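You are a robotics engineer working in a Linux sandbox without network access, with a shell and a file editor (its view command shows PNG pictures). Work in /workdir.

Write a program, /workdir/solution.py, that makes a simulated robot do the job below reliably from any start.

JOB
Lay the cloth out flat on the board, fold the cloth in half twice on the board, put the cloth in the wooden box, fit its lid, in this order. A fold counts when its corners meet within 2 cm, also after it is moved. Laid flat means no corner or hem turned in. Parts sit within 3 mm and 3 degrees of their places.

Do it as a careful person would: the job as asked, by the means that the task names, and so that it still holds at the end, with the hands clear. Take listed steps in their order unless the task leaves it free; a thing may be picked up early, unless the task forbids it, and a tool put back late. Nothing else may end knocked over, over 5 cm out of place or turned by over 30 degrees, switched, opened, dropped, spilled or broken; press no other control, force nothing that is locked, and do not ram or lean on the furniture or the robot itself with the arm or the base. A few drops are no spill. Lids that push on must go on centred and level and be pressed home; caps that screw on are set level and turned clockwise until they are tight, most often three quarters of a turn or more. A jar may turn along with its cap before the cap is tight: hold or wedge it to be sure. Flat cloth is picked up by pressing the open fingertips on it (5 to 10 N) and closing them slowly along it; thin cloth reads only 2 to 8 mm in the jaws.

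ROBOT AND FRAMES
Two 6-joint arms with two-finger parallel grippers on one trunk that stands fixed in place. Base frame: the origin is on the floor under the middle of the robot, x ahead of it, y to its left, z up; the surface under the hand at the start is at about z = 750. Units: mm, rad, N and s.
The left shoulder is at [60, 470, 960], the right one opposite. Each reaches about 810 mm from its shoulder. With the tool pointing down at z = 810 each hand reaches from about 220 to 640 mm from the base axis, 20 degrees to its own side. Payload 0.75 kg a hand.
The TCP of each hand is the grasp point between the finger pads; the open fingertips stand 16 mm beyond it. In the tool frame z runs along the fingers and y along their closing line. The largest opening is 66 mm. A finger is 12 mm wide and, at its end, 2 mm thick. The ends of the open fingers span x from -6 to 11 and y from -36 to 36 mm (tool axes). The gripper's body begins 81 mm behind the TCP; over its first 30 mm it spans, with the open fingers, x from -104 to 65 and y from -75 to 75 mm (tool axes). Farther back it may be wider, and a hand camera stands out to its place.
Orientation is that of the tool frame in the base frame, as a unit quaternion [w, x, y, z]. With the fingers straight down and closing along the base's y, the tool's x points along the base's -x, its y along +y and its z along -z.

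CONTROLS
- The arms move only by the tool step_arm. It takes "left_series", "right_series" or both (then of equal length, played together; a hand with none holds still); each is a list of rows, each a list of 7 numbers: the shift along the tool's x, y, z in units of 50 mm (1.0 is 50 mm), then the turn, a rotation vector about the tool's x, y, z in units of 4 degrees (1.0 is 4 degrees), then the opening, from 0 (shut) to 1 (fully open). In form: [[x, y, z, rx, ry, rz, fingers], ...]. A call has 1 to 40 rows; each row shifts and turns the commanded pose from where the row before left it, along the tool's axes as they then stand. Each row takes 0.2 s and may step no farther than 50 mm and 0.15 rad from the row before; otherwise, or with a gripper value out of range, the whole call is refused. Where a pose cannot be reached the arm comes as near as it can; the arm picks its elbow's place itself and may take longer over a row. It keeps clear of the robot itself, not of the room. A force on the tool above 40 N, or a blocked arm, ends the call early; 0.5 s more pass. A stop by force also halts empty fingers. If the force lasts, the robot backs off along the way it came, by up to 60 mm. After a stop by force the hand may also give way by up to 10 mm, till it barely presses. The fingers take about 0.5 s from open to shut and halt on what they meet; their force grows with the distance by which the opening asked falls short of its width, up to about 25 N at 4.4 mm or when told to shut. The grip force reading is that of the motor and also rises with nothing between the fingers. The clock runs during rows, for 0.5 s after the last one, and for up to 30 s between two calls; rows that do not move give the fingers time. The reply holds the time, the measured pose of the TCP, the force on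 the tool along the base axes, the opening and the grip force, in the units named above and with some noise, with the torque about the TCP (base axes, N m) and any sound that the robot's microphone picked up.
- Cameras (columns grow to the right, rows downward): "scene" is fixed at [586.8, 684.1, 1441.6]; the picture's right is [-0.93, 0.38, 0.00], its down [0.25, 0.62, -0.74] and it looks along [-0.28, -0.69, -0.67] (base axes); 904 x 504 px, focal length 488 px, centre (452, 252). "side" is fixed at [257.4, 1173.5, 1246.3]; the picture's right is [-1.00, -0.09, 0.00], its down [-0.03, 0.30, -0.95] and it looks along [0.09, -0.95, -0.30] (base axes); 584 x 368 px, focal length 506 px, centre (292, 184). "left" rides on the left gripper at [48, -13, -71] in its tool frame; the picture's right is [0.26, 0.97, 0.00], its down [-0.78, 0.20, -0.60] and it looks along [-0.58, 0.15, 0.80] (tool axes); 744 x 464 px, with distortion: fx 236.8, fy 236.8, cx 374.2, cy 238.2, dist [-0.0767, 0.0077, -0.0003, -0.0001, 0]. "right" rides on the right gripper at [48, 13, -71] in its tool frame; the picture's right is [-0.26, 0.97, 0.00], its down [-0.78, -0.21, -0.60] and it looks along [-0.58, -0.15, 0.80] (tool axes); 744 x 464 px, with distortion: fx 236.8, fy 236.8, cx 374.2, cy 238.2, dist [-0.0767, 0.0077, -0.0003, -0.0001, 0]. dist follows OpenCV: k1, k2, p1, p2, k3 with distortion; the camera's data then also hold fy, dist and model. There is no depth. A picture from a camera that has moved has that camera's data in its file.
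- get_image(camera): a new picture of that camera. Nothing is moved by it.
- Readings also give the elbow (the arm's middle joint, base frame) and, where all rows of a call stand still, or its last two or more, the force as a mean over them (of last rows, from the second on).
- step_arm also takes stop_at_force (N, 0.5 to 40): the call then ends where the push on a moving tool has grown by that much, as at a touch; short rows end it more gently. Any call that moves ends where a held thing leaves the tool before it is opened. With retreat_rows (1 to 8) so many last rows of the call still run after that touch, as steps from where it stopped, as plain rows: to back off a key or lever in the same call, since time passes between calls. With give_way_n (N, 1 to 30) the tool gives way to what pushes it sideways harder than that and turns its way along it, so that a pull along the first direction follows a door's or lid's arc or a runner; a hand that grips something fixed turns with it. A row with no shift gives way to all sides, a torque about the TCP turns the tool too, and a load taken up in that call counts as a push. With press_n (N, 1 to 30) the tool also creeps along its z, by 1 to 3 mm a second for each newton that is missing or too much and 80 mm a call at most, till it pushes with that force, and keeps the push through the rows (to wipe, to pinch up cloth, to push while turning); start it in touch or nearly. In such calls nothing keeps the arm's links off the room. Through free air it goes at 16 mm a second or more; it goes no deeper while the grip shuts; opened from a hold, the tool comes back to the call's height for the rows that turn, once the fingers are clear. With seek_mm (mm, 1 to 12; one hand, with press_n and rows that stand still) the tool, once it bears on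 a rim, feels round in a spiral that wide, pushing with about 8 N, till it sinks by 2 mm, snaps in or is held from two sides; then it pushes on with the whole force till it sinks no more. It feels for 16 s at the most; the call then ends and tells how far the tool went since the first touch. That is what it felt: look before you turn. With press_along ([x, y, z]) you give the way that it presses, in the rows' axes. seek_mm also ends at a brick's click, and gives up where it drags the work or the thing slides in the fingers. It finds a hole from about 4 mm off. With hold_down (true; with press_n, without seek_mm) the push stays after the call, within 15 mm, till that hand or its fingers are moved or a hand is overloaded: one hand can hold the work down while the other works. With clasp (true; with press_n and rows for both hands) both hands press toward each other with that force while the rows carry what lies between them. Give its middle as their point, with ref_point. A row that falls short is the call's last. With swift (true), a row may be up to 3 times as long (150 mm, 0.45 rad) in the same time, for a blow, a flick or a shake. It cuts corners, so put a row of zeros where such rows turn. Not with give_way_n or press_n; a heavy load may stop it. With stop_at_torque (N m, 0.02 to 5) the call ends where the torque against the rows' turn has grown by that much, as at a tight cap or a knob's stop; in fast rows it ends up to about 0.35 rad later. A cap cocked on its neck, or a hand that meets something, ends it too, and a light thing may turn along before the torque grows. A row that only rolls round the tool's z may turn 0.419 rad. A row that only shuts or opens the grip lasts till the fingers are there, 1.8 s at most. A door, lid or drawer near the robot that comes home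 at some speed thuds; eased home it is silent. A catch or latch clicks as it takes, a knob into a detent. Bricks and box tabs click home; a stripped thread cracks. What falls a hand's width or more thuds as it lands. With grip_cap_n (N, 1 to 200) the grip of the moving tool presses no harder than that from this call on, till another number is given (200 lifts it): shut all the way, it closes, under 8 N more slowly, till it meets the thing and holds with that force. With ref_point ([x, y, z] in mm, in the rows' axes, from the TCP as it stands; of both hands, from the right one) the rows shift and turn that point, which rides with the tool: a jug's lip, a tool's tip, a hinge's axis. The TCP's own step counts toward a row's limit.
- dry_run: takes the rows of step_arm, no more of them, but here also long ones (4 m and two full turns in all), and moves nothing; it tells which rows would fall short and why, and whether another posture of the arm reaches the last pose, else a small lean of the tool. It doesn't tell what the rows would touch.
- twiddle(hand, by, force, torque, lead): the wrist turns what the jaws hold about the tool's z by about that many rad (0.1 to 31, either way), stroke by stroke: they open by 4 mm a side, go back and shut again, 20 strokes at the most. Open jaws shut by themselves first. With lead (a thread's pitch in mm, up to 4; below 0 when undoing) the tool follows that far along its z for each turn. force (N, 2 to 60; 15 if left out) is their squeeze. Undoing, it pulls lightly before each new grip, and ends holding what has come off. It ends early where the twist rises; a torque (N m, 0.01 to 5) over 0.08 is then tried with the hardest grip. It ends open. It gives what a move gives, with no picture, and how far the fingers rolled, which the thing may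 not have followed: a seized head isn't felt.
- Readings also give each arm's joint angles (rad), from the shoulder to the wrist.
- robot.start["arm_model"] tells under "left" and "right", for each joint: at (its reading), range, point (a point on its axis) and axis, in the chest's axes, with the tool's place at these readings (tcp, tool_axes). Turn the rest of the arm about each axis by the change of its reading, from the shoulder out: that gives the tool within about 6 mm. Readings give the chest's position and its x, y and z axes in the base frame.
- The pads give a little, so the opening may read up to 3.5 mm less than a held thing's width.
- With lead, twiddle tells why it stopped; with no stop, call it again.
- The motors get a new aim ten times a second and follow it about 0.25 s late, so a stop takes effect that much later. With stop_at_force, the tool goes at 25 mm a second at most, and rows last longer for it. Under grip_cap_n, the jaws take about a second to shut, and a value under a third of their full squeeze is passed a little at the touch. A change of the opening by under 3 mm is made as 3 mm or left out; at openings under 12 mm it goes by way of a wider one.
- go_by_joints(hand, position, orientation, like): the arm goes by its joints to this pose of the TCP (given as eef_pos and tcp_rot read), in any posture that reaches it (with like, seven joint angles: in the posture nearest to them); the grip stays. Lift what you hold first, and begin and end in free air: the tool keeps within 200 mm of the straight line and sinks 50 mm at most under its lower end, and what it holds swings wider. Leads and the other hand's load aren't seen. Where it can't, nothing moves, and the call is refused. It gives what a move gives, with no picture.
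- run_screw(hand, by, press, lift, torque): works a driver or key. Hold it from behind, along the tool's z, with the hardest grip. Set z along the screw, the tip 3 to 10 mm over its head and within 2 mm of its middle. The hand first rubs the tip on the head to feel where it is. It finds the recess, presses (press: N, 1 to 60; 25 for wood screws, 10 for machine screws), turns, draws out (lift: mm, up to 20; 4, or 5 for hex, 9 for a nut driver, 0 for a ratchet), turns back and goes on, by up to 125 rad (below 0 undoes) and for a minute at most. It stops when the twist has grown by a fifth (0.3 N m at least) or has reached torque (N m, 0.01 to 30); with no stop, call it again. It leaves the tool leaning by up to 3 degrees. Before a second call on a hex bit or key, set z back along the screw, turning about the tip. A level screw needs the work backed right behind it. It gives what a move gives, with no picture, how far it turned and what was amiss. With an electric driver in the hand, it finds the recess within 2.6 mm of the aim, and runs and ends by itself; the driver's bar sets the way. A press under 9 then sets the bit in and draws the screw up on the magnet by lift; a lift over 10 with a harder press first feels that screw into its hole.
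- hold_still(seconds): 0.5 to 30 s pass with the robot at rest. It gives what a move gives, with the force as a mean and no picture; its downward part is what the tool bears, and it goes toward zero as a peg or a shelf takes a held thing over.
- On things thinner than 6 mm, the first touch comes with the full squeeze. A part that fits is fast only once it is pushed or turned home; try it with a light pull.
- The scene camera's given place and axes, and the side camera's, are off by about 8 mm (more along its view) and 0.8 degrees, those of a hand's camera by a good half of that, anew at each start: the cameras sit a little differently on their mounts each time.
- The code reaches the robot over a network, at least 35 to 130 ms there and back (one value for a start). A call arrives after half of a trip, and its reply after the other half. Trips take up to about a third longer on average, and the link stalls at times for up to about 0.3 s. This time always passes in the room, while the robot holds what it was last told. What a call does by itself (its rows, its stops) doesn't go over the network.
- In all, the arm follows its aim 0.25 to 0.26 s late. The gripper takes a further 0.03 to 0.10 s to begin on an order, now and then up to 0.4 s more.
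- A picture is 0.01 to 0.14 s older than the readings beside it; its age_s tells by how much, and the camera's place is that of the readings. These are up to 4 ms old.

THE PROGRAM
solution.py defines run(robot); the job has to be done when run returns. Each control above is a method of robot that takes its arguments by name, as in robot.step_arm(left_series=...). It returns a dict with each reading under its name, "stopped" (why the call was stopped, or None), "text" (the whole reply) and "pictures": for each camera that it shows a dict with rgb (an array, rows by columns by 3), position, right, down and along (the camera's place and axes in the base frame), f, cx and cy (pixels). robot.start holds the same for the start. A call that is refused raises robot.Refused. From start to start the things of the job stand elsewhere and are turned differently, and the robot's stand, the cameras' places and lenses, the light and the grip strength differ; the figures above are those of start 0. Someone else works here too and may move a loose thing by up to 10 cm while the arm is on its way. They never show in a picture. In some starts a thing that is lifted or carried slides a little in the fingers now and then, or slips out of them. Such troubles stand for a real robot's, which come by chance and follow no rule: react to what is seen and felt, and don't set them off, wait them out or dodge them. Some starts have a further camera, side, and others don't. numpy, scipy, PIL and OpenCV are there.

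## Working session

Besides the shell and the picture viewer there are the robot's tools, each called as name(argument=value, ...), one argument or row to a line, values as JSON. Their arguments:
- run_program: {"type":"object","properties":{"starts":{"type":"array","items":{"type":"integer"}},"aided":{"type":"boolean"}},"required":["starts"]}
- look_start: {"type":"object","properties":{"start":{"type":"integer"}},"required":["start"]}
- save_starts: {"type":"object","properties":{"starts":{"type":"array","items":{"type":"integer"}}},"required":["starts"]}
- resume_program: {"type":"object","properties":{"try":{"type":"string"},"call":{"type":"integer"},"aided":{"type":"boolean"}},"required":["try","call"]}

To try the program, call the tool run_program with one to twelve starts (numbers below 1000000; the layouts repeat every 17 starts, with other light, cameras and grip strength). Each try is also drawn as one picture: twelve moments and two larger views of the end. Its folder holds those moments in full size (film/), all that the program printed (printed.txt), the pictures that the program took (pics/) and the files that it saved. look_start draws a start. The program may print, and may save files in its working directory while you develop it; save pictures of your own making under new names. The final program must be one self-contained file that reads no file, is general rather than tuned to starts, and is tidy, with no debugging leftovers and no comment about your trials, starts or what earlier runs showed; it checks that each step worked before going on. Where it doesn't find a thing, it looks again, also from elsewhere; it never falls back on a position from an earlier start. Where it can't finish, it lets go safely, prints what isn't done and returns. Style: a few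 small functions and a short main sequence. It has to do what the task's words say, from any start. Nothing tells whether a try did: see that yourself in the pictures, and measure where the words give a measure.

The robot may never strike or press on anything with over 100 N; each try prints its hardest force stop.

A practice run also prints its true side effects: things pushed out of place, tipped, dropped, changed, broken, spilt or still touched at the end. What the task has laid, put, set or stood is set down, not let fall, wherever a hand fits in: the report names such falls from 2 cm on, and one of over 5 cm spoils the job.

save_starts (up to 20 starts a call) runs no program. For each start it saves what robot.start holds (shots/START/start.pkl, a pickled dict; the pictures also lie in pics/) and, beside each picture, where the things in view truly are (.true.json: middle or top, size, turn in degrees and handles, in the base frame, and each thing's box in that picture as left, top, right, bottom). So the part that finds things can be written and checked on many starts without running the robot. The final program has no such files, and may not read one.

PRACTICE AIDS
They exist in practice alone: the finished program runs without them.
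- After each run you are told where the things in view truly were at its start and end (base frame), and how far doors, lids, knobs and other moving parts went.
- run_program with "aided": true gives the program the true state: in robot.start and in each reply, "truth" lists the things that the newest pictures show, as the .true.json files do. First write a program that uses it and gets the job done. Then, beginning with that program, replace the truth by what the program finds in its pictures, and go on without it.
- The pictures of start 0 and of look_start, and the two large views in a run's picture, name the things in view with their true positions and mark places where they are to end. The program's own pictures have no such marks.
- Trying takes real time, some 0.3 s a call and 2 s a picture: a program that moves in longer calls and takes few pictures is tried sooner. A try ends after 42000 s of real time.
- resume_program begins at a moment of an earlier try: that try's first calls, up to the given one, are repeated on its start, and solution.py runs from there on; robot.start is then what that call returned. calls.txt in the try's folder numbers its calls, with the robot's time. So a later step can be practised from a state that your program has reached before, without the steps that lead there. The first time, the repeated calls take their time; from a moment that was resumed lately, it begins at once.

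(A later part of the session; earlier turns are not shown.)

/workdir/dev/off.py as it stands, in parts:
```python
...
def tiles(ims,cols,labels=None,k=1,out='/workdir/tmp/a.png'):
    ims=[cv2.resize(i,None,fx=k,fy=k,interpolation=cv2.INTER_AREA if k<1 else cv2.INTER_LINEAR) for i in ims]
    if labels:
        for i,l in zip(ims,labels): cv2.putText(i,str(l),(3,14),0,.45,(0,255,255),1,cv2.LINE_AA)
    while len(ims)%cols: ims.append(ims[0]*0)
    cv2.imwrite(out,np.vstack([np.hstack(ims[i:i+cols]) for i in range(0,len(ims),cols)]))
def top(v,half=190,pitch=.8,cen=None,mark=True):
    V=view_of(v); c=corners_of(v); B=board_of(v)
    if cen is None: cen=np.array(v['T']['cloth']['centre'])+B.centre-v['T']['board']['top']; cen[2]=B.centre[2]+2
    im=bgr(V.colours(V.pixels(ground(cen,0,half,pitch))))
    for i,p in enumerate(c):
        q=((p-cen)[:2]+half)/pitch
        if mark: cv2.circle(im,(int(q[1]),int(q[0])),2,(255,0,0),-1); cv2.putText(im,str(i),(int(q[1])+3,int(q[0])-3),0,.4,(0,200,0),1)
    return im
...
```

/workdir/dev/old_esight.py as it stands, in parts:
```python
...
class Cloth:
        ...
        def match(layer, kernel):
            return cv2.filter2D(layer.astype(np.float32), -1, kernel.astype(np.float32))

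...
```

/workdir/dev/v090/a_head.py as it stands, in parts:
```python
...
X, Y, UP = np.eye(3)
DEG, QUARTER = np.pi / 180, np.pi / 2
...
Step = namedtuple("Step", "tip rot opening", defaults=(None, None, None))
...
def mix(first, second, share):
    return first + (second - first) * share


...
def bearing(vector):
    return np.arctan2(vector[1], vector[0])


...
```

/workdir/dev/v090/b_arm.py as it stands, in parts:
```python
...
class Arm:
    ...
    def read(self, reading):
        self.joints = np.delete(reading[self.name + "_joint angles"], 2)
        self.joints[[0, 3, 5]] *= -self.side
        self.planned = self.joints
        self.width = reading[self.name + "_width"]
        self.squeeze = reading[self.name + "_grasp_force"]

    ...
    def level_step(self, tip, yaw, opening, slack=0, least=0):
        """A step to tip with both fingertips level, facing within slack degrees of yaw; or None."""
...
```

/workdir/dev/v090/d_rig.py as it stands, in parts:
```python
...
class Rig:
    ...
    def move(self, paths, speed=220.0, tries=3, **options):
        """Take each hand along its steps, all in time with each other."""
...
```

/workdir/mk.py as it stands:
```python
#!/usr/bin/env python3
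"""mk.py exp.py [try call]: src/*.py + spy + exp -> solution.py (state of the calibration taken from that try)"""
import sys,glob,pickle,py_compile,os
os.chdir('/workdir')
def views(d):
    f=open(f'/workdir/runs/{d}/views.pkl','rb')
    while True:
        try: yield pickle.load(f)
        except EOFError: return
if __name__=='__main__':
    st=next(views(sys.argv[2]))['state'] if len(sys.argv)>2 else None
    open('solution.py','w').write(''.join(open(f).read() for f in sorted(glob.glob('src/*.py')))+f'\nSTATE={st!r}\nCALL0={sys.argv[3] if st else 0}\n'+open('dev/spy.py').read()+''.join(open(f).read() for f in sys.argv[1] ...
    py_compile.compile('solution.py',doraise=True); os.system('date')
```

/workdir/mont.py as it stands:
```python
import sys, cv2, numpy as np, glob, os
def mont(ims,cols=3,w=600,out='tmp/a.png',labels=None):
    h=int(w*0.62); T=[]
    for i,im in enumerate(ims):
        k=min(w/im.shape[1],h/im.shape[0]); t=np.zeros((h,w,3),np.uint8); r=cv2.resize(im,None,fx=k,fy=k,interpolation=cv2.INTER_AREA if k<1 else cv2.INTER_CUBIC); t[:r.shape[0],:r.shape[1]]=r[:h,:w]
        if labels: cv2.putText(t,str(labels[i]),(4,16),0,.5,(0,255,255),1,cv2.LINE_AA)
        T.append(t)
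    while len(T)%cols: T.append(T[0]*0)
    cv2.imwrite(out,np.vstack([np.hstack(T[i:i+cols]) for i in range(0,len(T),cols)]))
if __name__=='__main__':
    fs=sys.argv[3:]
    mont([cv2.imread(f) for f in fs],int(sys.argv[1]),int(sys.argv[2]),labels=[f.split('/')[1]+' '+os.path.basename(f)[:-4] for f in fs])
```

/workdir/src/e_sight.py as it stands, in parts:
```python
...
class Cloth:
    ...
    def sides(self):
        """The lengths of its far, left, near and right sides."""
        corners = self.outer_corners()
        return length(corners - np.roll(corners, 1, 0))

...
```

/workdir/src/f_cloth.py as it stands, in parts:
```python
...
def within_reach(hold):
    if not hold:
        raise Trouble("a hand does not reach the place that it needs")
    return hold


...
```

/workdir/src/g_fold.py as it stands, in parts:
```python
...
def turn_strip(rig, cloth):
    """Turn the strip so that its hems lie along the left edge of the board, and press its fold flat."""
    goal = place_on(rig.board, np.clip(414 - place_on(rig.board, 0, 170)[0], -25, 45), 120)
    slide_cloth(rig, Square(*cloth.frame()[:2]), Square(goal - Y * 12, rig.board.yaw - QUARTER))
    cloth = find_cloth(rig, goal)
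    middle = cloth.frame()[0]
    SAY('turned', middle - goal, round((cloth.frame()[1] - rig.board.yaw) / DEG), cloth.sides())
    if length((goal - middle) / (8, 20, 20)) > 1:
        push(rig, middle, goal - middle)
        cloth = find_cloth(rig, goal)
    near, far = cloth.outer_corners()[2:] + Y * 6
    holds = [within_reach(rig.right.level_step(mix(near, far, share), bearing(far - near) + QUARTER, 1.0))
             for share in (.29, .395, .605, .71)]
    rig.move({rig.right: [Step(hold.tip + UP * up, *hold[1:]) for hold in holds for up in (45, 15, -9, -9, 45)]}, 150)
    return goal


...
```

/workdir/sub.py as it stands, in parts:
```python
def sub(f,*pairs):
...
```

```bash
cd /workdir && python3 - <<'E'
from sub import sub
sub('src/g_fold.py',('    holds = [within_reach(rig.right','    rig.move({rig.right: [Step(hold.tip + UP * up, *hold'),
'''    holds = filter(None, (rig.right.level_step(mix(near, far, share), bearing(far - near) + QUARTER, 1.0)
                          for share in (.29, .395, .605, .71)))
''','414 -','418 -')
sub('dev/e20.py','P={}',"P={'rounds':18,'tries':2}")
E
cat > pz <<'E'
#!/usr/bin/env python3
# pz RUN [starts]: compact course of the whole job
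import sys,glob,re
for d in sorted(glob.glob(f'/workdir/runs/{sys.argv[1]}_*'),key=lambda d:int(d.split('start')[1])):
    if len(sys.argv)>2 and d.split('start')[1] not in sys.argv[2].split(','): continue
    o=[];t=0
    for l in open(d+'/printed.txt'):
        m=re.match(r'#(\d+) t=(\d+)\S* real=\d+ (.*)',l)
        if not m:
            if l.strip() and not l.startswith(' '): o.append('!'+l.strip()[:40].replace(' ','_'))
            continue
        n,t,s=m.groups(); s=re.sub(r' ?\[\[[^a-z]*\]\] open=.*','',s) if not s.startswith('held') else re.sub(r'\]\] \[\[.*','',s)
        s=re.sub(r'np.float64|array|[(),]|\.(?=\D|$)|\.0\b','',s); s=re.sub(r'\[ +','[',re.sub(r' +\]',']',re.sub(' +',' ',s)))
        if s.startswith('flat?'): o.append(str(round(100*float(s.split()[1]))))
        elif s.startswith('DO comb'): o.append('c'+s[8])
        elif s.startswith('DO'): o.append(s.split()[1][:2].upper())
        elif s.startswith('check'): o.append(f'\n   #{n} chk '+s.split(' ',3)[3])
        elif s.startswith(('fit','hung','at edge','TROUBLE')): pass
        else: o.append('| '+s)
    print(d.split('start')[1]+':',*o,f't={t}')
E
chmod +x pz; ./mk.py dev/e20.py
```

```text
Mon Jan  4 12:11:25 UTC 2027
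```

run_program(
  starts=[0,1,2,3,6,7,10,11,14,15,16],
  aided=true,
)

```text
start 0: the program ran to its end; ended at 642 s after 295 calls; force stops 1, the hardest at 42 N; side effects: none; picture: runs/091_start0/film.png
truly, at the start (base frame, mm): cloth middle [456.0, 279.0, 765.0], its own corners [[426.0, 346.0, 745.0], [372.0, 281.0, 751.0], [552.0, 269.0, 745.0], [464.0, 349.0, 746.0]], 23% lying open; board top [398.0, -69.0, 750.0], turned -91.0 degrees; cloth box top [301.0, -417.0, 750.0], turned -91.0 degrees; wooden lid middle [562.0, -417.0, 766.0], turned -73.0 degrees; wooden box middle [301.0, -417.0, 767.0], turned -91.0 degrees
truly, at the end (base frame, mm): cloth middle [293.0, -446.0, 767.0], its own corners [[388.0, -384.0, 765.0], [257.0, -430.0, 751.0], [373.0, -368.0, 756.0], [373.0, -361.0, 751.0]], 21% lying open; board top [398.0, -69.0, 750.0], turned -91.0 degrees; cloth box top [301.0, -417.0, 750.0], turned -91.0 degrees; wooden lid middle [300.0, -417.0, 804.0], turned -91.0 degrees; wooden box middle [301.0, -417.0, 767.0], turned -91.0 degrees

start 1: the program ran to its end; ended at 927 s after 500 calls; force stops 0; side effects: paste cloth is still touched; picture: runs/091_start1/film.png
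truly, at the start (base frame, mm): cloth middle [465.0, 190.0, 755.0], its own corners [[426.0, 253.0, 739.0], [370.0, 185.0, 748.0], [577.0, 173.0, 739.0], [466.0, 266.0, 740.0]], 26% lying open; board top [434.0, -149.0, 744.0], turned -91.0 degrees; cloth box top [337.0, -497.0, 744.0], turned -91.0 degrees; wooden lid middle [604.0, -496.0, 760.0], turned 99.0 degrees; wooden box middle [337.0, -497.0, 760.0], turned -91.0 degrees
truly, at the end (base frame, mm): cloth middle [420.0, -121.0, 748.0], its own corners [[577.0, -31.0, 745.0], [294.0, 42.0, 751.0], [269.0, -267.0, 756.0], [560.0, -248.0, 748.0]], 85% lying open; board top [434.0, -149.0, 744.0], turned -91.0 degrees; cloth box top [337.0, -497.0, 744.0], turned -91.0 degrees; wooden lid middle [604.0, -496.0, 760.0], turned 99.0 degrees; wooden box middle [337.0, -497.0, 760.0], turned -91.0 degrees; sage jar middle [795.0, -312.0, 785.0], turned -89.0 degrees; laurel jar middle [806.0, -187.0, 776.0], turned -92.0 degrees; juniper jar middle [816.0, -3.0, 785.0], turned -103.0 degrees; myrrh jar middle [803.0, 99.0, 776.0], turned -111.0 degrees; benzoin jar middle [822.0, -88.0, 793.0], turned -74.0 degrees; cassia jar middle [813.0, -400.0, 793.0], turned -110.0 degrees; clove jar middle [806.0, 193.0, 793.0], turned -96.0 degrees

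start 2: the program ran to its end; ended at 1363 s after 617 calls; force stops 3, the hardest at 49 N; side effects: none; picture: runs/091_start2/film.png
truly, at the start (base frame, mm): cloth middle [427.0, 351.0, 755.0], its own corners [[405.0, 417.0, 734.0], [342.0, 364.0, 741.0], [535.0, 308.0, 734.0], [442.0, 409.0, 734.0]], 22% lying open; board top [421.0, -32.0, 739.0], turned -91.0 degrees; cloth box top [324.0, -381.0, 739.0], turned -91.0 degrees; wooden lid middle [600.0, -383.0, 755.0], turned -117.0 degrees; wooden box middle [324.0, -381.0, 755.0], turned -91.0 degrees
truly, at the end (base frame, mm): cloth middle [272.0, -382.0, 750.0], its own corners [[314.0, -469.0, 742.0], [302.0, -447.0, 741.0], [376.0, -296.0, 740.0], [377.0, -288.0, 740.0]], 22% lying open; board top [421.0, -32.0, 739.0], turned -91.0 degrees; cloth box top [303.0, -371.0, 739.0], turned -92.0 degrees; wooden lid middle [599.0, -388.0, 755.0], turned -117.0 degrees; orris jar middle [798.0, -381.0, 771.0], turned -103.0 degrees; vetiver jar middle [797.0, -477.0, 780.0], turned -112.0 degrees; cassia jar middle [800.0, -283.0, 788.0], turned -110.0 degrees; sage jar middle [782.0, -195.0, 780.0], turned -89.0 degrees; wooden box middle [303.0, -371.0, 755.0], turned -92.0 degrees; laurel jar middle [793.0, -69.0, 771.0], turned -91.0 degrees

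start 3: the program ran to its end; ended at 595 s after 286 calls; force stops 1, the hardest at 48 N; side effects: none; picture: runs/091_start3/film.png
truly, at the start (base frame, mm): cloth middle [487.0, 199.0, 766.0], its own corners [[453.0, 255.0, 745.0], [396.0, 208.0, 755.0], [607.0, 171.0, 745.0], [484.0, 267.0, 747.0]], 25% lying open; board top [454.0, -141.0, 750.0], turned -91.0 degrees; cloth box top [360.0, -490.0, 750.0], turned -91.0 degrees; wooden lid middle [607.0, -522.0, 766.0], turned 91.0 degrees; wooden box middle [360.0, -490.0, 767.0], turned -91.0 degrees
truly, at the end (base frame, mm): cloth middle [344.0, -490.0, 763.0], its own corners [[418.0, -407.0, 758.0], [418.0, -401.0, 759.0], [426.0, -420.0, 756.0], [379.0, -469.0, 751.0]], 22% lying open; board top [454.0, -141.0, 750.0], turned -91.0 degrees; cloth box top [360.0, -491.0, 750.0], turned -91.0 degrees; wooden lid middle [359.0, -492.0, 804.0], turned 89.0 degrees; wooden box middle [360.0, -491.0, 767.0], turned -91.0 degrees

start 6: the program ran to its end; ended at 1247 s after 605 calls; force stops 1, the hardest at 42 N; side effects: paste cloth is still touched; picture: runs/091_start6/film.png
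truly, at the start (base frame, mm): cloth middle [356.0, 301.0, 768.0], its own corners [[333.0, 369.0, 747.0], [271.0, 315.0, 758.0], [458.0, 265.0, 748.0], [373.0, 369.0, 750.0]], 23% lying open; board top [438.0, -94.0, 752.0], turned -84.0 degrees; cloth box top [384.0, -452.0, 752.0], turned -84.0 degrees; wooden lid middle [663.0, -409.0, 768.0], turned -90.0 degrees; wooden box middle [384.0, -452.0, 769.0], turned -84.0 degrees
truly, at the end (base frame, mm): cloth middle [410.0, -53.0, 756.0], its own corners [[584.0, -176.0, 755.0], [533.0, 82.0, 755.0], [243.0, 19.0, 753.0], [286.0, -226.0, 756.0]], 83% lying open; board top [438.0, -94.0, 752.0], turned -84.0 degrees; cloth box top [384.0, -452.0, 752.0], turned -84.0 degrees; wooden lid middle [663.0, -409.0, 768.0], turned -90.0 degrees; wooden box middle [384.0, -452.0, 769.0], turned -84.0 degrees; sage jar middle [817.0, -212.0, 793.0], turned -82.0 degrees; laurel jar middle [812.0, -86.0, 784.0], turned -84.0 degrees; juniper jar middle [799.0, 98.0, 793.0], turned -96.0 degrees; myrrh jar middle [774.0, 197.0, 784.0], turned -104.0 degrees; benzoin jar middle [815.0, 14.0, 801.0], turned -67.0 degrees; cassia jar middle [845.0, -297.0, 801.0], turned -103.0 degrees

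start 7: the program ran to its end; ended at 595 s after 292 calls; force stops 1, the hardest at 46 N; side effects: none; picture: runs/091_start7/film.png
truly, at the start (base frame, mm): cloth middle [321.0, 296.0, 769.0], its own corners [[306.0, 359.0, 750.0], [242.0, 328.0, 757.0], [417.0, 240.0, 752.0], [363.0, 367.0, 752.0]], 25% lying open; board top [369.0, -66.0, 756.0], turned -90.0 degrees; cloth box top [282.0, -415.0, 755.0], turned -90.0 degrees; wooden lid middle [532.0, -469.0, 771.0], turned 93.0 degrees; wooden box middle [282.0, -415.0, 772.0], turned -90.0 degrees
truly, at the end (base frame, mm): cloth middle [285.0, -416.0, 768.0], its own corners [[349.0, -334.0, 759.0], [354.0, -357.0, 757.0], [353.0, -351.0, 756.0], [357.0, -349.0, 765.0]], 22% lying open; board top [369.0, -66.0, 756.0], turned -90.0 degrees; cloth box top [283.0, -414.0, 755.0], turned -90.0 degrees; wooden lid middle [284.0, -414.0, 809.0], turned 90.0 degrees; wooden box middle [283.0, -414.0, 772.0], turned -90.0 degrees

start 10: the program ran to its end; ended at 3568 s after 1665 calls; force stops 0; side effects: paste cloth is still touched; picture: runs/091_start10/film.png
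truly, at the start (base frame, mm): cloth middle [356.0, 313.0, 757.0], its own corners [[331.0, 371.0, 740.0], [261.0, 323.0, 743.0], [468.0, 276.0, 736.0], [366.0, 385.0, 741.0]], 25% lying open; board top [402.0, -34.0, 741.0], turned -83.0 degrees; cloth box top [355.0, -392.0, 741.0], turned -83.0 degrees; wooden lid middle [625.0, -348.0, 757.0], turned -75.0 degrees; wooden box middle [355.0, -392.0, 758.0], turned -83.0 degrees
truly, at the end (base frame, mm): cloth middle [411.0, -2.0, 743.0], its own corners [[545.0, 173.0, 742.0], [242.0, 140.0, 742.0], [280.0, -181.0, 742.0], [556.0, -133.0, 742.0]], 96% lying open; board top [402.0, -34.0, 741.0], turned -83.0 degrees; cloth box top [355.0, -392.0, 741.0], turned -83.0 degrees; wooden lid middle [625.0, -348.0, 757.0], turned -75.0 degrees; wooden box middle [355.0, -392.0, 758.0], turned -83.0 degrees

start 11: the program ran to its end; ended at 1216 s after 540 calls; force stops 0; side effects: none; picture: runs/091_start11/film.png
truly, at the start (base frame, mm): cloth middle [427.0, 307.0, 763.0], its own corners [[422.0, 394.0, 749.0], [361.0, 345.0, 761.0], [510.0, 234.0, 749.0], [477.0, 372.0, 751.0]], 25% lying open; board top [431.0, -74.0, 754.0], turned -92.0 degrees; cloth box top [329.0, -421.0, 754.0], turned -92.0 degrees; wooden lid middle [579.0, -428.0, 770.0], turned -96.0 degrees; wooden box middle [329.0, -421.0, 770.0], turned -92.0 degrees; sage jar middle [790.0, -243.0, 795.0], turned -90.0 degrees; cassia jar middle [806.0, -330.0, 803.0], turned -111.0 degrees; orris jar middle [802.0, -429.0, 786.0], turned -104.0 degrees
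truly, at the end (base frame, mm): cloth middle [315.0, -437.0, 770.0], its own corners [[402.0, -381.0, 763.0], [419.0, -371.0, 757.0], [424.0, -372.0, 766.0], [293.0, -403.0, 756.0]], 20% lying open; board top [431.0, -74.0, 754.0], turned -92.0 degrees; cloth box top [328.0, -420.0, 754.0], turned -92.0 degrees; wooden lid middle [328.0, -419.0, 808.0], turned -92.0 degrees; wooden box middle [328.0, -420.0, 770.0], turned -92.0 degrees

start 14: the program ran to its end; ended at 3427 s after 1637 calls; force stops 0; side effects: paste cloth is still touched; picture: runs/091_start14/film.png
truly, at the start (base frame, mm): cloth middle [447.0, 299.0, 765.0], its own corners [[394.0, 377.0, 748.0], [351.0, 290.0, 754.0], [552.0, 300.0, 748.0], [452.0, 386.0, 749.0]], 26% lying open; board top [450.0, -93.0, 754.0], turned -93.0 degrees; cloth box top [342.0, -438.0, 754.0], turned -93.0 degrees; wooden lid middle [626.0, -522.0, 770.0], turned -92.0 degrees; wooden box middle [342.0, -438.0, 770.0], turned -93.0 degrees
truly, at the end (base frame, mm): cloth middle [406.0, -63.0, 758.0], its own corners [[258.0, -221.0, 754.0], [261.0, 101.0, 754.0], [546.0, 88.0, 760.0], [492.0, -203.0, 754.0]], 90% lying open; board top [450.0, -93.0, 754.0], turned -93.0 degrees; cloth box top [342.0, -438.0, 754.0], turned -93.0 degrees; wooden lid middle [626.0, -522.0, 770.0], turned -92.0 degrees; wooden box middle [342.0, -438.0, 770.0], turned -93.0 degrees

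start 15: the program ran to its end; ended at 1092 s after 566 calls; force stops 0; side effects: paste cloth is still touched; picture: runs/091_start15/film.png
truly, at the start (base frame, mm): cloth middle [402.0, 184.0, 750.0], its own corners [[368.0, 258.0, 733.0], [312.0, 191.0, 742.0], [514.0, 163.0, 733.0], [408.0, 263.0, 734.0]], 25% lying open; board top [374.0, -134.0, 738.0], turned -94.0 degrees; cloth box top [258.0, -473.0, 738.0], turned -94.0 degrees; wooden lid middle [501.0, -542.0, 754.0], turned -176.0 degrees; wooden box middle [258.0, -473.0, 755.0], turned -94.0 degrees
truly, at the end (base frame, mm): cloth middle [411.0, -109.0, 742.0], its own corners [[576.0, 6.0, 739.0], [298.0, 35.0, 739.0], [243.0, -252.0, 740.0], [550.0, -261.0, 740.0]], 90% lying open; board top [374.0, -134.0, 738.0], turned -94.0 degrees; cloth box top [258.0, -473.0, 738.0], turned -94.0 degrees; wooden lid middle [501.0, -542.0, 754.0], turned -176.0 degrees; wooden box middle [258.0, -473.0, 755.0], turned -94.0 degrees; sage jar middle [726.0, -315.0, 779.0], turned -92.0 degrees; laurel jar middle [743.0, -190.0, 770.0], turned -94.0 degrees; juniper jar middle [762.0, -7.0, 779.0], turned -106.0 degrees; myrrh jar middle [755.0, 95.0, 770.0], turned -114.0 degrees; benzoin jar middle [764.0, -93.0, 787.0], turned -77.0 degrees; cassia jar middle [740.0, -404.0, 787.0], turned -113.0 degrees; clove jar middle [762.0, 189.0, 787.0], turned -99.0 degrees; orris jar middle [733.0, -502.0, 770.0], turned -106.0 degrees

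start 16: the program ran to its end; ended at 826 s after 387 calls; force stops 0; side effects: none; picture: runs/091_start16/film.png
truly, at the start (base frame, mm): cloth middle [297.0, 347.0, 752.0], its own corners [[270.0, 459.0, 736.0], [210.0, 374.0, 743.0], [396.0, 288.0, 736.0], [329.0, 430.0, 736.0]], 28% lying open; board top [384.0, -1.0, 741.0], turned -84.0 degrees; cloth box top [331.0, -359.0, 741.0], turned -84.0 degrees; wooden lid middle [613.0, -424.0, 757.0], turned -168.0 degrees; wooden box middle [331.0, -359.0, 757.0], turned -84.0 degrees
truly, at the end (base frame, mm): cloth middle [463.0, 113.0, 749.0], its own corners [[529.0, 187.0, 758.0], [520.0, 193.0, 745.0], [443.0, 104.0, 751.0], [422.0, 130.0, 774.0]], 24% lying open; board top [384.0, -1.0, 741.0], turned -84.0 degrees; wooden lid middle [613.0, -424.0, 757.0], turned -168.0 degrees; myrrh jar middle [719.0, 291.0, 773.0], turned -104.0 degrees; juniper jar middle [744.0, 192.0, 782.0], turned -96.0 degrees; benzoin jar middle [761.0, 108.0, 790.0], turned -66.0 degrees; laurel jar middle [757.0, 8.0, 773.0], turned -84.0 degrees; clove jar middle [709.0, 385.0, 790.0], turned -89.0 degrees; sage jar middle [763.0, -117.0, 782.0], turned -81.0 degrees; sandal jar middle [718.0, 472.0, 782.0], turned -83.0 degrees; cassia jar middle [791.0, -202.0, 790.0], turned -103.0 degrees
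```

```bash
cd /workdir && ./pz 091
```

```text
0: 20 SH 24 SH 35 ST 57 ST 91 cr | bit 3.3 0 | bit 3.9 0 82 cl | bit 2.1 0.4 76 HE 97 | pinched [3 0.9] [2.4 2.4] 
   #168 chk [-0 -5 8 1] 0.49 OFF [22 29] | turned [15 5.9 2] 1 [157.9 323.9 156 319.9] 
   #193 chk [-2 5 -3 1] 0.5 OFF [15 20] | gripped 2.7 10.7 | held 26 -19 [[19 -5 -5] [5 -5 -21 | lower [6 4] 10.5 | folded OFF [6 15 15 20 23 35] 
   #247 chk [-1 5 -4 -0] 0.25 OFF [6 14 15 20 24 35] | pinched 4.2 | in box 0.18 90 [111 171 110 166] OFF [10 17 25 130 132 136] | lid at [0.3 -0.4 -1.3] 38.1 | lid at [1.8 0.1 -1] 38.4 t=638
1: 24 SH 36 ST 66 HE 83 !the_left_hand_does_not_reach_[_523._-134 84 !the_left_hand_does_not_reach_[_521._-132 85 !the_left_hand_does_not_reach_[_521._-131 85 !the_left_hand_does_not_reach_[_520._-130 86 !the_left_hand_does_not_reach_[_520._-131 86 SL cr | bit 3.2 0 | bit 2.7 0 80 cl | bit 2.6 0.9 | bit 2.6 0.1 71 HE 94 !the_left_hand_does_not_reach_[_536._-124 95 SL cr | bit 2.7 0 86 cl | bit 3.4 0.1 77 HE 84 !the_left_hand_does_not_reach_[_537._-119 84 !the_left_hand_does_not_reach_[_537._-121 85 !the_left_hand_does_not_reach_[_535._-122 85 !the_left_hand_does_not_reach_[_535._-122 84 !the_left_hand_does_not_reach_[_535._-119 85 !the_left_hand_does_not_reach_[_535._-122 84 !the_left_hand_does_not_reach_[_536._-120 !the_cloth_does_not_come_to_lie_flat 86 !the_left_hand_does_not_reach_[_534._-120 85 !the_left_hand_does_not_reach_[_534._-122 85 !the_left_hand_does_not_reach_[_534._-122 85 !the_left_hand_does_not_reach_[_534._-121 85 !the_left_hand_does_not_reach_[_535._-123 85 !the_left_hand_does_not_reach_[_533._-123 84 !the_left_hand_does_not_reach_[_535._-120 85 !the_left_hand_does_not_reach_[_534._-123 85 !the_left_hand_does_not_reach_[_534._-121 85 !the_left_hand_does_not_reach_[_533._-124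 85 !the_left_hand_does_not_reach_[_533._-122 85 !the_left_hand_does_not_reach_[_533._-123 85 !the_left_hand_does_not_reach_[_533._-122 85 !the_left_hand_does_not_reach_[_533._-122 85 !the_left_hand_does_not_reach_[_534._-124 85 !the_left_hand_does_not_reach_[_533._-123 86 !the_left_hand_does_not_reach_[_532._-123 85 !the_left_hand_does_not_reach_[_533._-122 !the_cloth_does_not_come_to_lie_flat | Traceback most recent call last: !<run_path>.Trouble:_the_cloth_could_not_ t=927
2: 19 SH 25 !the_fingers_did_not_catch_the_cloth 20 SH 30 ST 52 ST 93 cr | bit 2.3 0.2 85 cl | bit 2.3 0.1 | bit 3.4 0.2 75 HE 88 TU SL cr | bit 3 0 | bit 3 0 81 cl | bit 3.4 0 | bit 3.8 0 72 HE 93 cl | bit 3.8 0.1 83 HE 95 cl | bit 3 0.2 87 HE 94 TU SL cr | bit 3.4 0 88 !a_hand_does_not_reach_the_place_that_it_ 88 HE 96 | pinched [2.5 1.6] [2.3 10.6] 
   #425 chk [-1 -3 -1 13] 0.51 OFF [7 33] | turned [14.5 15 2] 0 [146.8 316.1 166.5 322] 
   #449 chk [-10 -5 12 -0] 0.51 OFF [9 34] | gripped 0 1.1 | held 23 -6 [[21 36 -6] [32 10 9 | lower [-0 -3] 3 | folded OFF [9 28 148] 
   #504 chk [-10 5 -7 2] 0.24 OFF [9 27 147 148] | pinched 3.4 | in box 0.15 126 [124 171 66 159] OFF [7 26] | lid at [4.1 0.7 4.8] 48.7 | lid at [-3.5 2.8 2.7] 46.6 !the_lid_did_not_go_home | lid at [2.3 -0.3 4.7] 48.8 | lid at [6.2 7.2 3.7] 47.8 !the_lid_did_not_go_home | lid at [1.5 -0.2 0.9] 44.9 | lid at [-0.5 7.7 -0.3] 43.7 !the_lid_did_not_go_home | Traceback most recent call last: !<run_path>.Trouble:_the_lid_is_not_on t=1362
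3: 20 SH 37 !the_fingers_did_not_catch_the_cloth 35 ST 68 HE 94 cl | bit 2.3 0.6 !stopped_in_row_8_(left_hand):_the_force_ 83 HE 98 | pinched [1.2 0.7] [2.5 4.6] 
   #156 chk [5 0 7 1] 0.51 OFF [13 16] | turned [14 2.3 2] -2 [150.2 318.1 150.9 316.4] 
   #181 chk [-2 -2 -7 0] 0.49 OFF [10 16] | gripped 2.7 11.3 | held 28 -19 [[16 -1 -24] [26 5 -13 | lower [5 -0] 4 | folded OFF [7 11 11 15 16 21] 
   #236 chk [7 4 -1 5] 0.26 OFF [8 11 11 15 16 22] | pinched 6.3 | in box 0.21 100 [141 170 112 162] OFF [6 15 21 67 73 78] | lid at [-0.9 -0.7 -0.3] 39.3 | lid at [0.4 -1.3 -0.1] 39.5 t=591
6: 20 SH 22 SH 48 ST 74 ST 66 HE 81 !stopped_in_row_8_(left_hand):_the_force_ 80 TU SL !a_hand_does_not_reach_the_place_that_it_ 80 cl | bit 2.9 0.4 | bit 6.8 24.6 75 HE 66 ST 87 cr | bit 3.4 0 | bit 2.2 0.2 74 cl | bit 3.1 2.8 | bit 2.9 0.1 64 HE 74 HE 76 ST 83 cr | bit 3.8 0.1 | bit 3.2 0.9 73 cl | bit 3.2 2 | bit 2.7 0.8 66 HE 84 !the_left_hand_does_not_reach_[559._-72._ 84 !the_left_hand_does_not_reach_[557._-71._ 84 !the_left_hand_does_not_reach_[558._-71._ 84 !the_left_hand_does_not_reach_[558._-71._ 84 !the_left_hand_does_not_reach_[556._-72._ 84 !the_left_hand_does_not_reach_[557._-72._ !the_cloth_does_not_come_to_lie_flat 84 !the_left_hand_does_not_reach_[557._-71._ 84 !the_left_hand_does_not_reach_[557._-72._ 84 !the_left_hand_does_not_reach_[556._-72._ 84 !the_left_hand_does_not_reach_[554._-72._ 84 !the_left_hand_does_not_reach_[555._-72._ 84 !the_left_hand_does_not_reach_[555._-71._ 84 !the_left_hand_does_not_reach_[555._-72._ 84 !the_left_hand_does_not_reach_[555._-71._ 84 !the_left_hand_does_not_reach_[554._-72._ 84 !the_left_hand_does_not_reach_[555._-72._ 84 !the_left_hand_does_not_reach_[554._-71._ 84 !the_left_hand_does_not_reach_[554._-71._ 84 !the_left_hand_does_not_reach_[555._-71._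 84 !the_left_hand_does_not_reach_[554._-72._ 84 !the_left_hand_does_not_reach_[554._-72._ 84 !the_left_hand_does_not_reach_[554._-71._ 84 !the_left_hand_does_not_reach_[553._-71._ 84 !the_left_hand_does_not_reach_[553._-71._ !the_cloth_does_not_come_to_lie_flat | Traceback most recent call last: !<run_path>.Trouble:_the_cloth_could_not_ t=1247
7: 13 SH 25 SH 36 ST 55 HE 93 SL cr | bit 2.4 1.2 | bit 2.8 0.2 79 HE 99 | pinched [0.6 2.5] [2.8 2.4] 
   #165 chk [2 1 5 -1] 0.51 OFF [7 11] | turned [10 8 2] 0 [148 320 140 318] 
   #189 chk [-4 1 -3 3] 0.5 OFF [5 9] | gripped 2.8 11 | held 21 -19 [[14 -2 -28] [15 2 -19 | lower [-2 0] 2.4 | folded OFF [3 4 8 17 18 21] 
   #243 chk [-6 -11 -7 9] 0.23 OFF [3 4 7 18 19 22] | pinched 3.5 | in box 0.2 90 [131 122 154 149] OFF [7 13 14 15 18 24] | lid at [-1.4 0.6 1.7] 38 | lid at [-1.2 0.4 1.9] 38.1 t=591
10: 22 SH 22 SH 49 ST 61 ST 64 ST 86 SL cr | bit 3 0.1 | bit 3 0.2 85 !a_hand_does_not_reach_the_place_that_it_ 85 HE 94 SL cr | bit 2.6 0 | bit 2.5 0.1 85 !a_hand_does_not_reach_the_place_that_it_ 86 HE 94 SL cr | bit 3.7 0 | bit 3.1 0 83 !a_hand_does_not_reach_the_place_that_it_ 83 HE 96 SL cr | bit 3.5 0.3 | bit 3.3 0 86 HE 97 SL cr | bit 3 0.1 88 !a_hand_does_not_reach_the_place_that_it_ 88 HE 97 SL cr | bit 3.7 0 89 HE 97 SL cr | bit 2.9 0.1 88 HE 96 SL cr | bit 2.4 0.1 | bit 2.4 0.6 86 HE 98 SL cr | bit 2.4 0.2 87 HE 99 SL cr | bit 2.2 0.5 87 HE 96 SL cr | bit 2.8 0.1 | bit 3.3 0.2 89 HE 97 SL cr | bit 3.4 0.1 84 HE 98 SL cr | bit 3 0 85 HE !the_cloth_does_not_come_to_lie_flat 97 SL cr | bit 3.5 0 87 HE 96 SL cr | bit 2.1 0.2 | bit 1.8 32.8 86 HE 98 SL cr | bit 3.3 0 87 HE 97 SL cr | bit 3.7 0 86 HE 97 SL cr | bit 2.3 0.5 87 HE 99 SL cr | bit 3.4 0.2 87 HE 97 SL cr | bit 3.4 0.1 87 HE 99 SL cr | bit 3.4 0 85 HE 97 SL cr | bit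 3.6 0.3 84 HE 96 SL cr | bit 2.8 0 | bit 2.3 0.1 88 HE 98 SL cr | bit 2.9 0.1 87 HE 97 SL cr | bit 3.2 0 86 HE 95 SL cr | bit 2.8 1.4 | bit 3.4 0 85 HE 96 SL cr | bit 3.6 0.1 | bit 2.4 0.5 84 HE 98 SL cr | bit 2.2 0.4 86 HE 98 SL cr | bit 3 0.4 85 HE 96 SL cr | bit 2.6 0 | bit 2.8 0.2 86 HE 97 SL cr | bit 2.3 0.2 86 HE !the_cloth_does_not_come_to_lie_flat | Traceback most recent call last: !<run_path>.Trouble:_the_cloth_could_not_ t=3567
11: 23 SH 40 ST 53 ST 94 SL cr | bit 3.2 0 84 cl | bit 2.4 0.4 76 HE 98 cl | bit 3.8 0.2 87 HE 98 cl | bit 2.4 0.1 84 HE 97 SL cr | bit 2.4 0.2 88 cl | bit 3.2 0.1 73 HE 94 cl | bit 3.2 0.1 | bit 2.7 0.1 83 HE 98 cl | bit 2.2 0.5 85 HE 99 | pinched [0.1 1.7] [4.9 5.4] 
   #409 chk [5 2 13 5] 0.52 OFF [14 27] | turned [13.5 4.7 2] -1 [154.6 329.2 160.8 322.2] 
   #434 chk [1 8 8 -0] 0.51 OFF [14 30] | gripped 2.4 11 | held 0 -19 [[2 -3 -24] [23 -10 5 | lower [-1 3] 3.5 | folded OFF [13 16 26 28 32 39] 
   #490 chk [-1 13 3 16] 0.27 OFF [12 17 26 29 32 39] | pinched 5.7 | in box 0.19 124 [44 162 107 210] OFF [11 20 24 110 128 135] | lid at [0.2 -0 -1.2] 39.5 | lid at [0.8 -0.1 -1] 39.7 t=1212
14: 24 SH 38 ST 82 SL cr | bit 2.4 0.2 | bit 2.7 0 78 cl | bit 3.6 0 | bit 4.8 0.1 70 !the_fingers_did_not_catch_the_cloth 73 !the_fingers_did_not_catch_the_cloth 75 !the_fingers_did_not_catch_the_cloth 77 SH 45 ST 48 ST 47 ST 50 ST 45 SH 31 ST 33 ST 39 ST 96 SL cl | bit 3 1.9 | bit 3.3 0.5 83 HE 84 TU SL cr | bit 3.3 0 | bit 2.1 0.6 73 cl | bit 2.7 0.3 | bit 2.7 0.7 67 !the_fingers_did_not_catch_the_cloth 66 !the_fingers_did_not_catch_the_cloth 64 !the_fingers_did_not_catch_the_cloth !the_cloth_does_not_come_to_lie_flat 63 HE 88 SL cr | bit 3 0.1 | bit 3 0.1 73 cl | bit 3 0.5 | bit 1.8 32.8 67 HE 85 SL cr | bit 3.3 0 | bit 2.1 0.3 69 cl | bit 3.3 0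 | bit 9.9 22.1 69 HE 90 SL cr | bit 3.6 0 | bit 3.3 0.1 78 cl | bit 3.3 0.8 | bit 2.7 0 67 HE 95 SL cr | bit 3.3 0.1 | bit 3 0.1 81 HE 88 SL cr | bit 2.1 0.1 | bit 2.4 0.2 71 cl | bit 3 0.3 | bit 3.3 2.4 66 HE 96 SL cr | bit 3 3 91 cl | bit 3.3 0.1 86 HE 94 SL cr | bit 2.7 0.1 81 cl | bit 3.3 0.2 75 !the_fingers_did_not_catch_the_cloth 74 !the_fingers_did_not_catch_the_cloth 73 HE 90 SL cr | bit 3 0.1 | bit 2.7 0 81 cl | bit 3.3 0.3 | bit 2.4 0.3 73 HE 95 HE 96 cl | bit 2.4 1.7 88 HE 95 cl | bit 2.4 1.1 | bit 3 0 84 HE 94 SL cr | bit 2.7 0.3 | bit 3.9 0.1 79 HE 80 TU SL cr | bit 3.3 0.9 | bit 2.7 0.1 67 cl | bit 3.3 0.1 | bit 3.3 0 66 HE 91 TU SL cr | bit 3.3 0 | bit 3 0.2 80 cl | bit 3 0.9 | bit 3.3 6.1 63 HE 97 cl | bit 3.3 0 84 HE !the_cloth_does_not_come_to_lie_flat | Traceback most recent call last: !<run_path>.Trouble:_the_cloth_could_not_ t=3426
15: 23 SH 18 SH 31 ST 43 ST 87 cr | bit 3.4 0.1 84 cl | bit 3.6 0.5 | bit 3.4 0 73 HE 97 HE 93 !the_left_hand_does_not_reach_[_534._-109 93 SL cr | bit 3.1 0 84 cl | bit 3.4 0.2 77 HE 93 !the_left_hand_does_not_reach_[_530._-112 93 !the_left_hand_does_not_reach_[_529._-112 93 !the_left_hand_does_not_reach_[_529._-112 93 !the_left_hand_does_not_reach_[_529._-111 92 !the_left_hand_does_not_reach_[_529._-112 92 !the_left_hand_does_not_reach_[_529._-113 93 SL cr | bit 2.2 0.5 83 cl | bit 3.6 0.1 | bit 3.4 0.1 70 HE 92 !the_left_hand_does_not_reach_[_527._-109 92 !the_left_hand_does_not_reach_[_527._-111 91 !the_left_hand_does_not_reach_[_528._-110 !the_cloth_does_not_come_to_lie_flat 91 !the_left_hand_does_not_reach_[_529._-115 91 !the_left_hand_does_not_reach_[_527._-110 91 !the_left_hand_does_not_reach_[_527._-111 91 !the_left_hand_does_not_reach_[_527._-110 91 !the_left_hand_does_not_reach_[_526._-110 91 !the_left_hand_does_not_reach_[_526._-110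 91 !the_left_hand_does_not_reach_[_526._-110 91 !the_left_hand_does_not_reach_[_526._-111 91 !the_left_hand_does_not_reach_[_526._-111 91 !the_left_hand_does_not_reach_[_526._-110 91 !the_left_hand_does_not_reach_[_525._-110 91 !the_left_hand_does_not_reach_[_525._-110 91 !the_left_hand_does_not_reach_[_525._-110 91 !the_left_hand_does_not_reach_[_525._-111 91 !the_left_hand_does_not_reach_[_525._-109 91 !the_left_hand_does_not_reach_[_524._-110 91 !the_left_hand_does_not_reach_[_525._-111 91 !the_left_hand_does_not_reach_[_525._-110 !the_cloth_does_not_come_to_lie_flat | Traceback most recent call last: !<run_path>.Trouble:_the_cloth_could_not_ t=1092
16: 22 SH 32 ST 76 HE 76 HE 95 | pinched [1.9 2.7] [2.4 2.4] 
   #99 chk [6 -3 14 3] 0.52 OFF [15 22] | turned [12.3 7.9 2] 1 [156.7 327.3 150.8 322.6] 
   #124 chk [5 9 1 1] 0.51 OFF [14 25] | gripped 2.6 10.7 | held 23 -21 [[15 -2 -28] [1 0 -16 | lower [-130 65] 2.8 | folded OFF [9 30 149] 
   #177 chk [-3 64 5 19] 0.32 OFF [11 30 143 146] !the_fold_is_not_true 19 SH 43 ST 48 ST 46 ST 86 cr | bit 2.4 0.5 | bit 3.1 0.2 85 !a_hand_does_not_reach_the_place_that_it_ 85 HE 96 | pinched [-0.3 1.8] [2.4 2.4] 
   #337 chk [5 -1 7 4] 0.51 OFF [16 28] | turned [11.9 13.6 2] -1 [155.1 326.9 161.4 321.5] 
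   #361 chk [-1 8 7 1] 0.5 OFF [15 31] | gripped 0 19.4 | held 0 -7 [[28 14 7] [-8 2 -16 | lower [11 -3] 2.6 !the_right_hand_does_not_reach_[569.__77. | Traceback most recent call last: !<run_path>.Trouble:_the_cloth_could_not_ t=825
```

```bash
cd /workdir; cat > tmp/q2.py <<'E'
import sys,glob,re,numpy as np
for d in sorted(glob.glob(f'/workdir/runs/{sys.argv[1]}_*'),key=lambda d:int(d.split('start')[1])):
    for l in open(d+'/printed.txt'):
        m=re.match(r'#(\d+) t=\S+ real=\d+ (\S+) (.*?)(\[\[[-\d, \[\]]*\]\]) open',l)
        if not m: continue
        try: c=np.array(eval(m.group(4)),float)
        except: continue
        if m.group(2)=='flat?': flat=c; n=m.group(1)
        if m.group(2)=='hung': hung=c
        if m.group(2)=='check' and m.group(3).startswith('157.5 315'):
            o=[((flat-flat.mean(0))@[a,b,0]).argmax() for a,b in ((1,1),(-1,1),(-1,-1),(1,-1))]
            s=f"{d.split('start')[1]}#{n} sides(f,l,n,r) {np.linalg.norm(flat[o]-np.roll(flat[o],1,0),axis=1).round()}"
            for name,k in (('flat',flat),('hung',hung),('laid',c)):
                k=k[o]; y=(k[0]+k[1]-k[2]-k[3])*[1,1,0]; y/=np.linalg.norm(y); R=np.array([np.cross(y,[0,0,1]),y,[0,0,1]]).T
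                L,Q=((k[0]-k[1])@R).astype(int),((k[3]-k[2])@R).astype(int)
                s+=f" {name} "+(f"dy {L[1]} {Q[1]}" if name=='flat' else f"L{L} R{Q}")
            print(re.sub(' +',' ',s))
E
python3 tmp/q2.py 091
```

```text
0#152 sides(f,l,n,r) [310. 303. 315. 302.] flat dy -12 -7 hung L[ 5 -15 -17] R[17 -6 0] laid L[ 12 -25 -8] R[20 -8 -5]
2#409 sides(f,l,n,r) [312. 301. 313. 302.] flat dy 10 11 hung L[12 0 -3] R[-3 -2 23] laid L[ 6 -3 -2] R[32 -4 5]
3#138 sides(f,l,n,r) [306. 301. 308. 305.] flat dy -5 -3 hung L[ 15 -10 0] R[11 -3 5] laid L[ 9 -6 -6] R[15 -5 -2]
7#149 sides(f,l,n,r) [313. 309. 313. 303.] flat dy 5 5 hung L[11 7 -1] R[23 12 -8] laid L[ 6 3 -3] R[11 0 -4]
11#391 sides(f,l,n,r) [311. 302. 313. 309.] flat dy -8 -6 hung L[ 2 -18 8] R[ -2 -13 21] laid L[ 5 -12 -3] R[ 24 -11 6]
16#83 sides(f,l,n,r) [306. 294. 313. 309.] flat dy 0 7 hung L[64 9 9] R[22 9 -1] laid L[14 17 0] R[ 1 15 -3]
16#321 sides(f,l,n,r) [307. 303. 314. 301.] flat dy -5 1 hung L[11 -7 -3] R[ 7 -12 18] laid L[ 0 -3 -16] R[ 24 -13 -4]<string>:1: SyntaxWarning: list indices must be integers or slices, not tuple; perhaps you missed a comma?
<string>:1: SyntaxWarning: list indices must be integers or slices, not tuple; perhaps you missed a comma?
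<string>:1: SyntaxWarning: list indices must be integers or slices, not tuple; perhaps you missed a comma?
<string>:1: SyntaxWarning: list indices must be integers or slices, not tuple; perhaps you missed a comma?
<string>:1: SyntaxWarning: list indices must be integers or slices, not tuple; perhaps you missed a comma?
<string>:1: SyntaxWarning: list indices must be integers or slices, not tuple; perhaps you missed a comma?
<string>:1: SyntaxWarning: list indices must be integers or slices, not tuple; perhaps you missed a comma?
```

```bash
cd /workdir && grep 'flat? 0.9' runs/091_start10/printed.txt | sed -E 's/ t=.*flat\?//; s/ \[\[.*//; s/\. +/ /g; s/\] [0-9]+ \[0.*/]/' | sed -n '3,14p'; cat > tmp/q3.py <<'E'
"""q3.py RUN_startN:n,n,... ... : top views of surveys (far = up)"""
exec(open('/workdir/dev/off.py').read())
out=[];lab=[]
for a in sys.argv[1:]:
    d,ns=a.split(':'); V={v['n']:v for v in mk.views(d)}
    for n in map(int,ns.split(',')):
        l,r=(top(V[k],195,1.05,mark=False)[::-1,::-1] for k in (n-1,n)); h=l.shape[1]//2
        out.append(np.ascontiguousarray(np.hstack([l[:,:h],r[:,h:]]))); lab.append(d[9:]+'#'+str(n))
tiles(out,min(4,len(out)),lab,1)
E
N=$(grep 'flat? 0.9' runs/091_start10/printed.txt | sed -E 's/#([0-9]+) .*/\1/' | sed -n '3,10p' | paste -sd,); python3 tmp/q3.py 091_start10:$N
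```

```text
#280 0.96 [317 306 311 299.] [ 3 5 2 12.]
#335 0.97 [313 298 313 304.] [ 6 4 4 10.]
#386 0.97 [319 302 313 303.] [ 3 3 6 11.]
#433 0.97 [317 304 307 303.] [ 2 4 7 12.]
#480 0.96 [317 307 307 298.] [ 2 3 7 12.]
#535 0.98 [317 312 313 302.] [ 4 4 2 12.]
#582 0.99 [318 312 311 308.] [ 4 4 7 11.]
#629 0.96 [318 308 309 297.] [ 4 3 8 11.]
#684 0.97 [318 307 312 301.] [ 2 5 3 10.]
#731 0.98 [316 312 312 306.] [ 3 3 5 11.]
#782 0.97 [319 309 314 301.] [ 2 3 3 12.]
#829 0.96 [318 306 306 296.] [ 2 1 6 10.]
```

View /workdir/tmp/a.png

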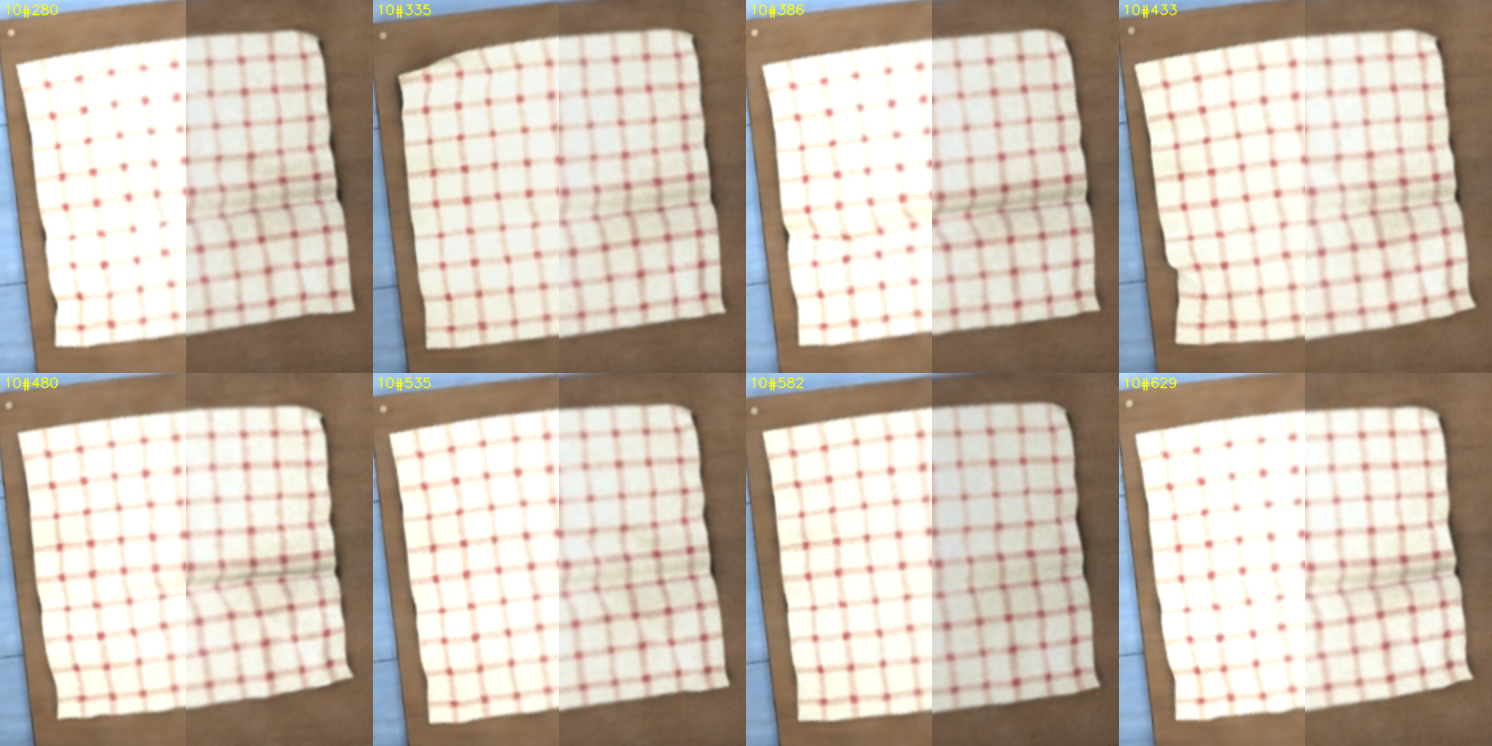

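```bash
cd /workdir && f(){ grep 'flat? 0.[4-9]' runs/091_start$1/printed.txt | sed -E 's/#([0-9]+) .*/\1/' | sed -n "$2" | paste -sd,; }; sed -i 's/top(V\[k\],195,1.05,mark=False)/top(V[k],205,float(os.environ.get("PITCH",1.05)),mark=True)/; s/min(4,len(out))/min(int(3.9*float(os.environ.get("PITCH",1.05))),len(out))/; s/^out=\[\]/import os; out=[]/' tmp/q3.py; PITCH=1.6 python3 tmp/q3.py 091_start10:$(f 10 '2,5p;7p;10p') 091_start11:$(f 11 '3p;6p;8p;10p;13p;15p') 091_start14:$(f 14 '1,4p;13p;15p')
```

```text
(no output)
```

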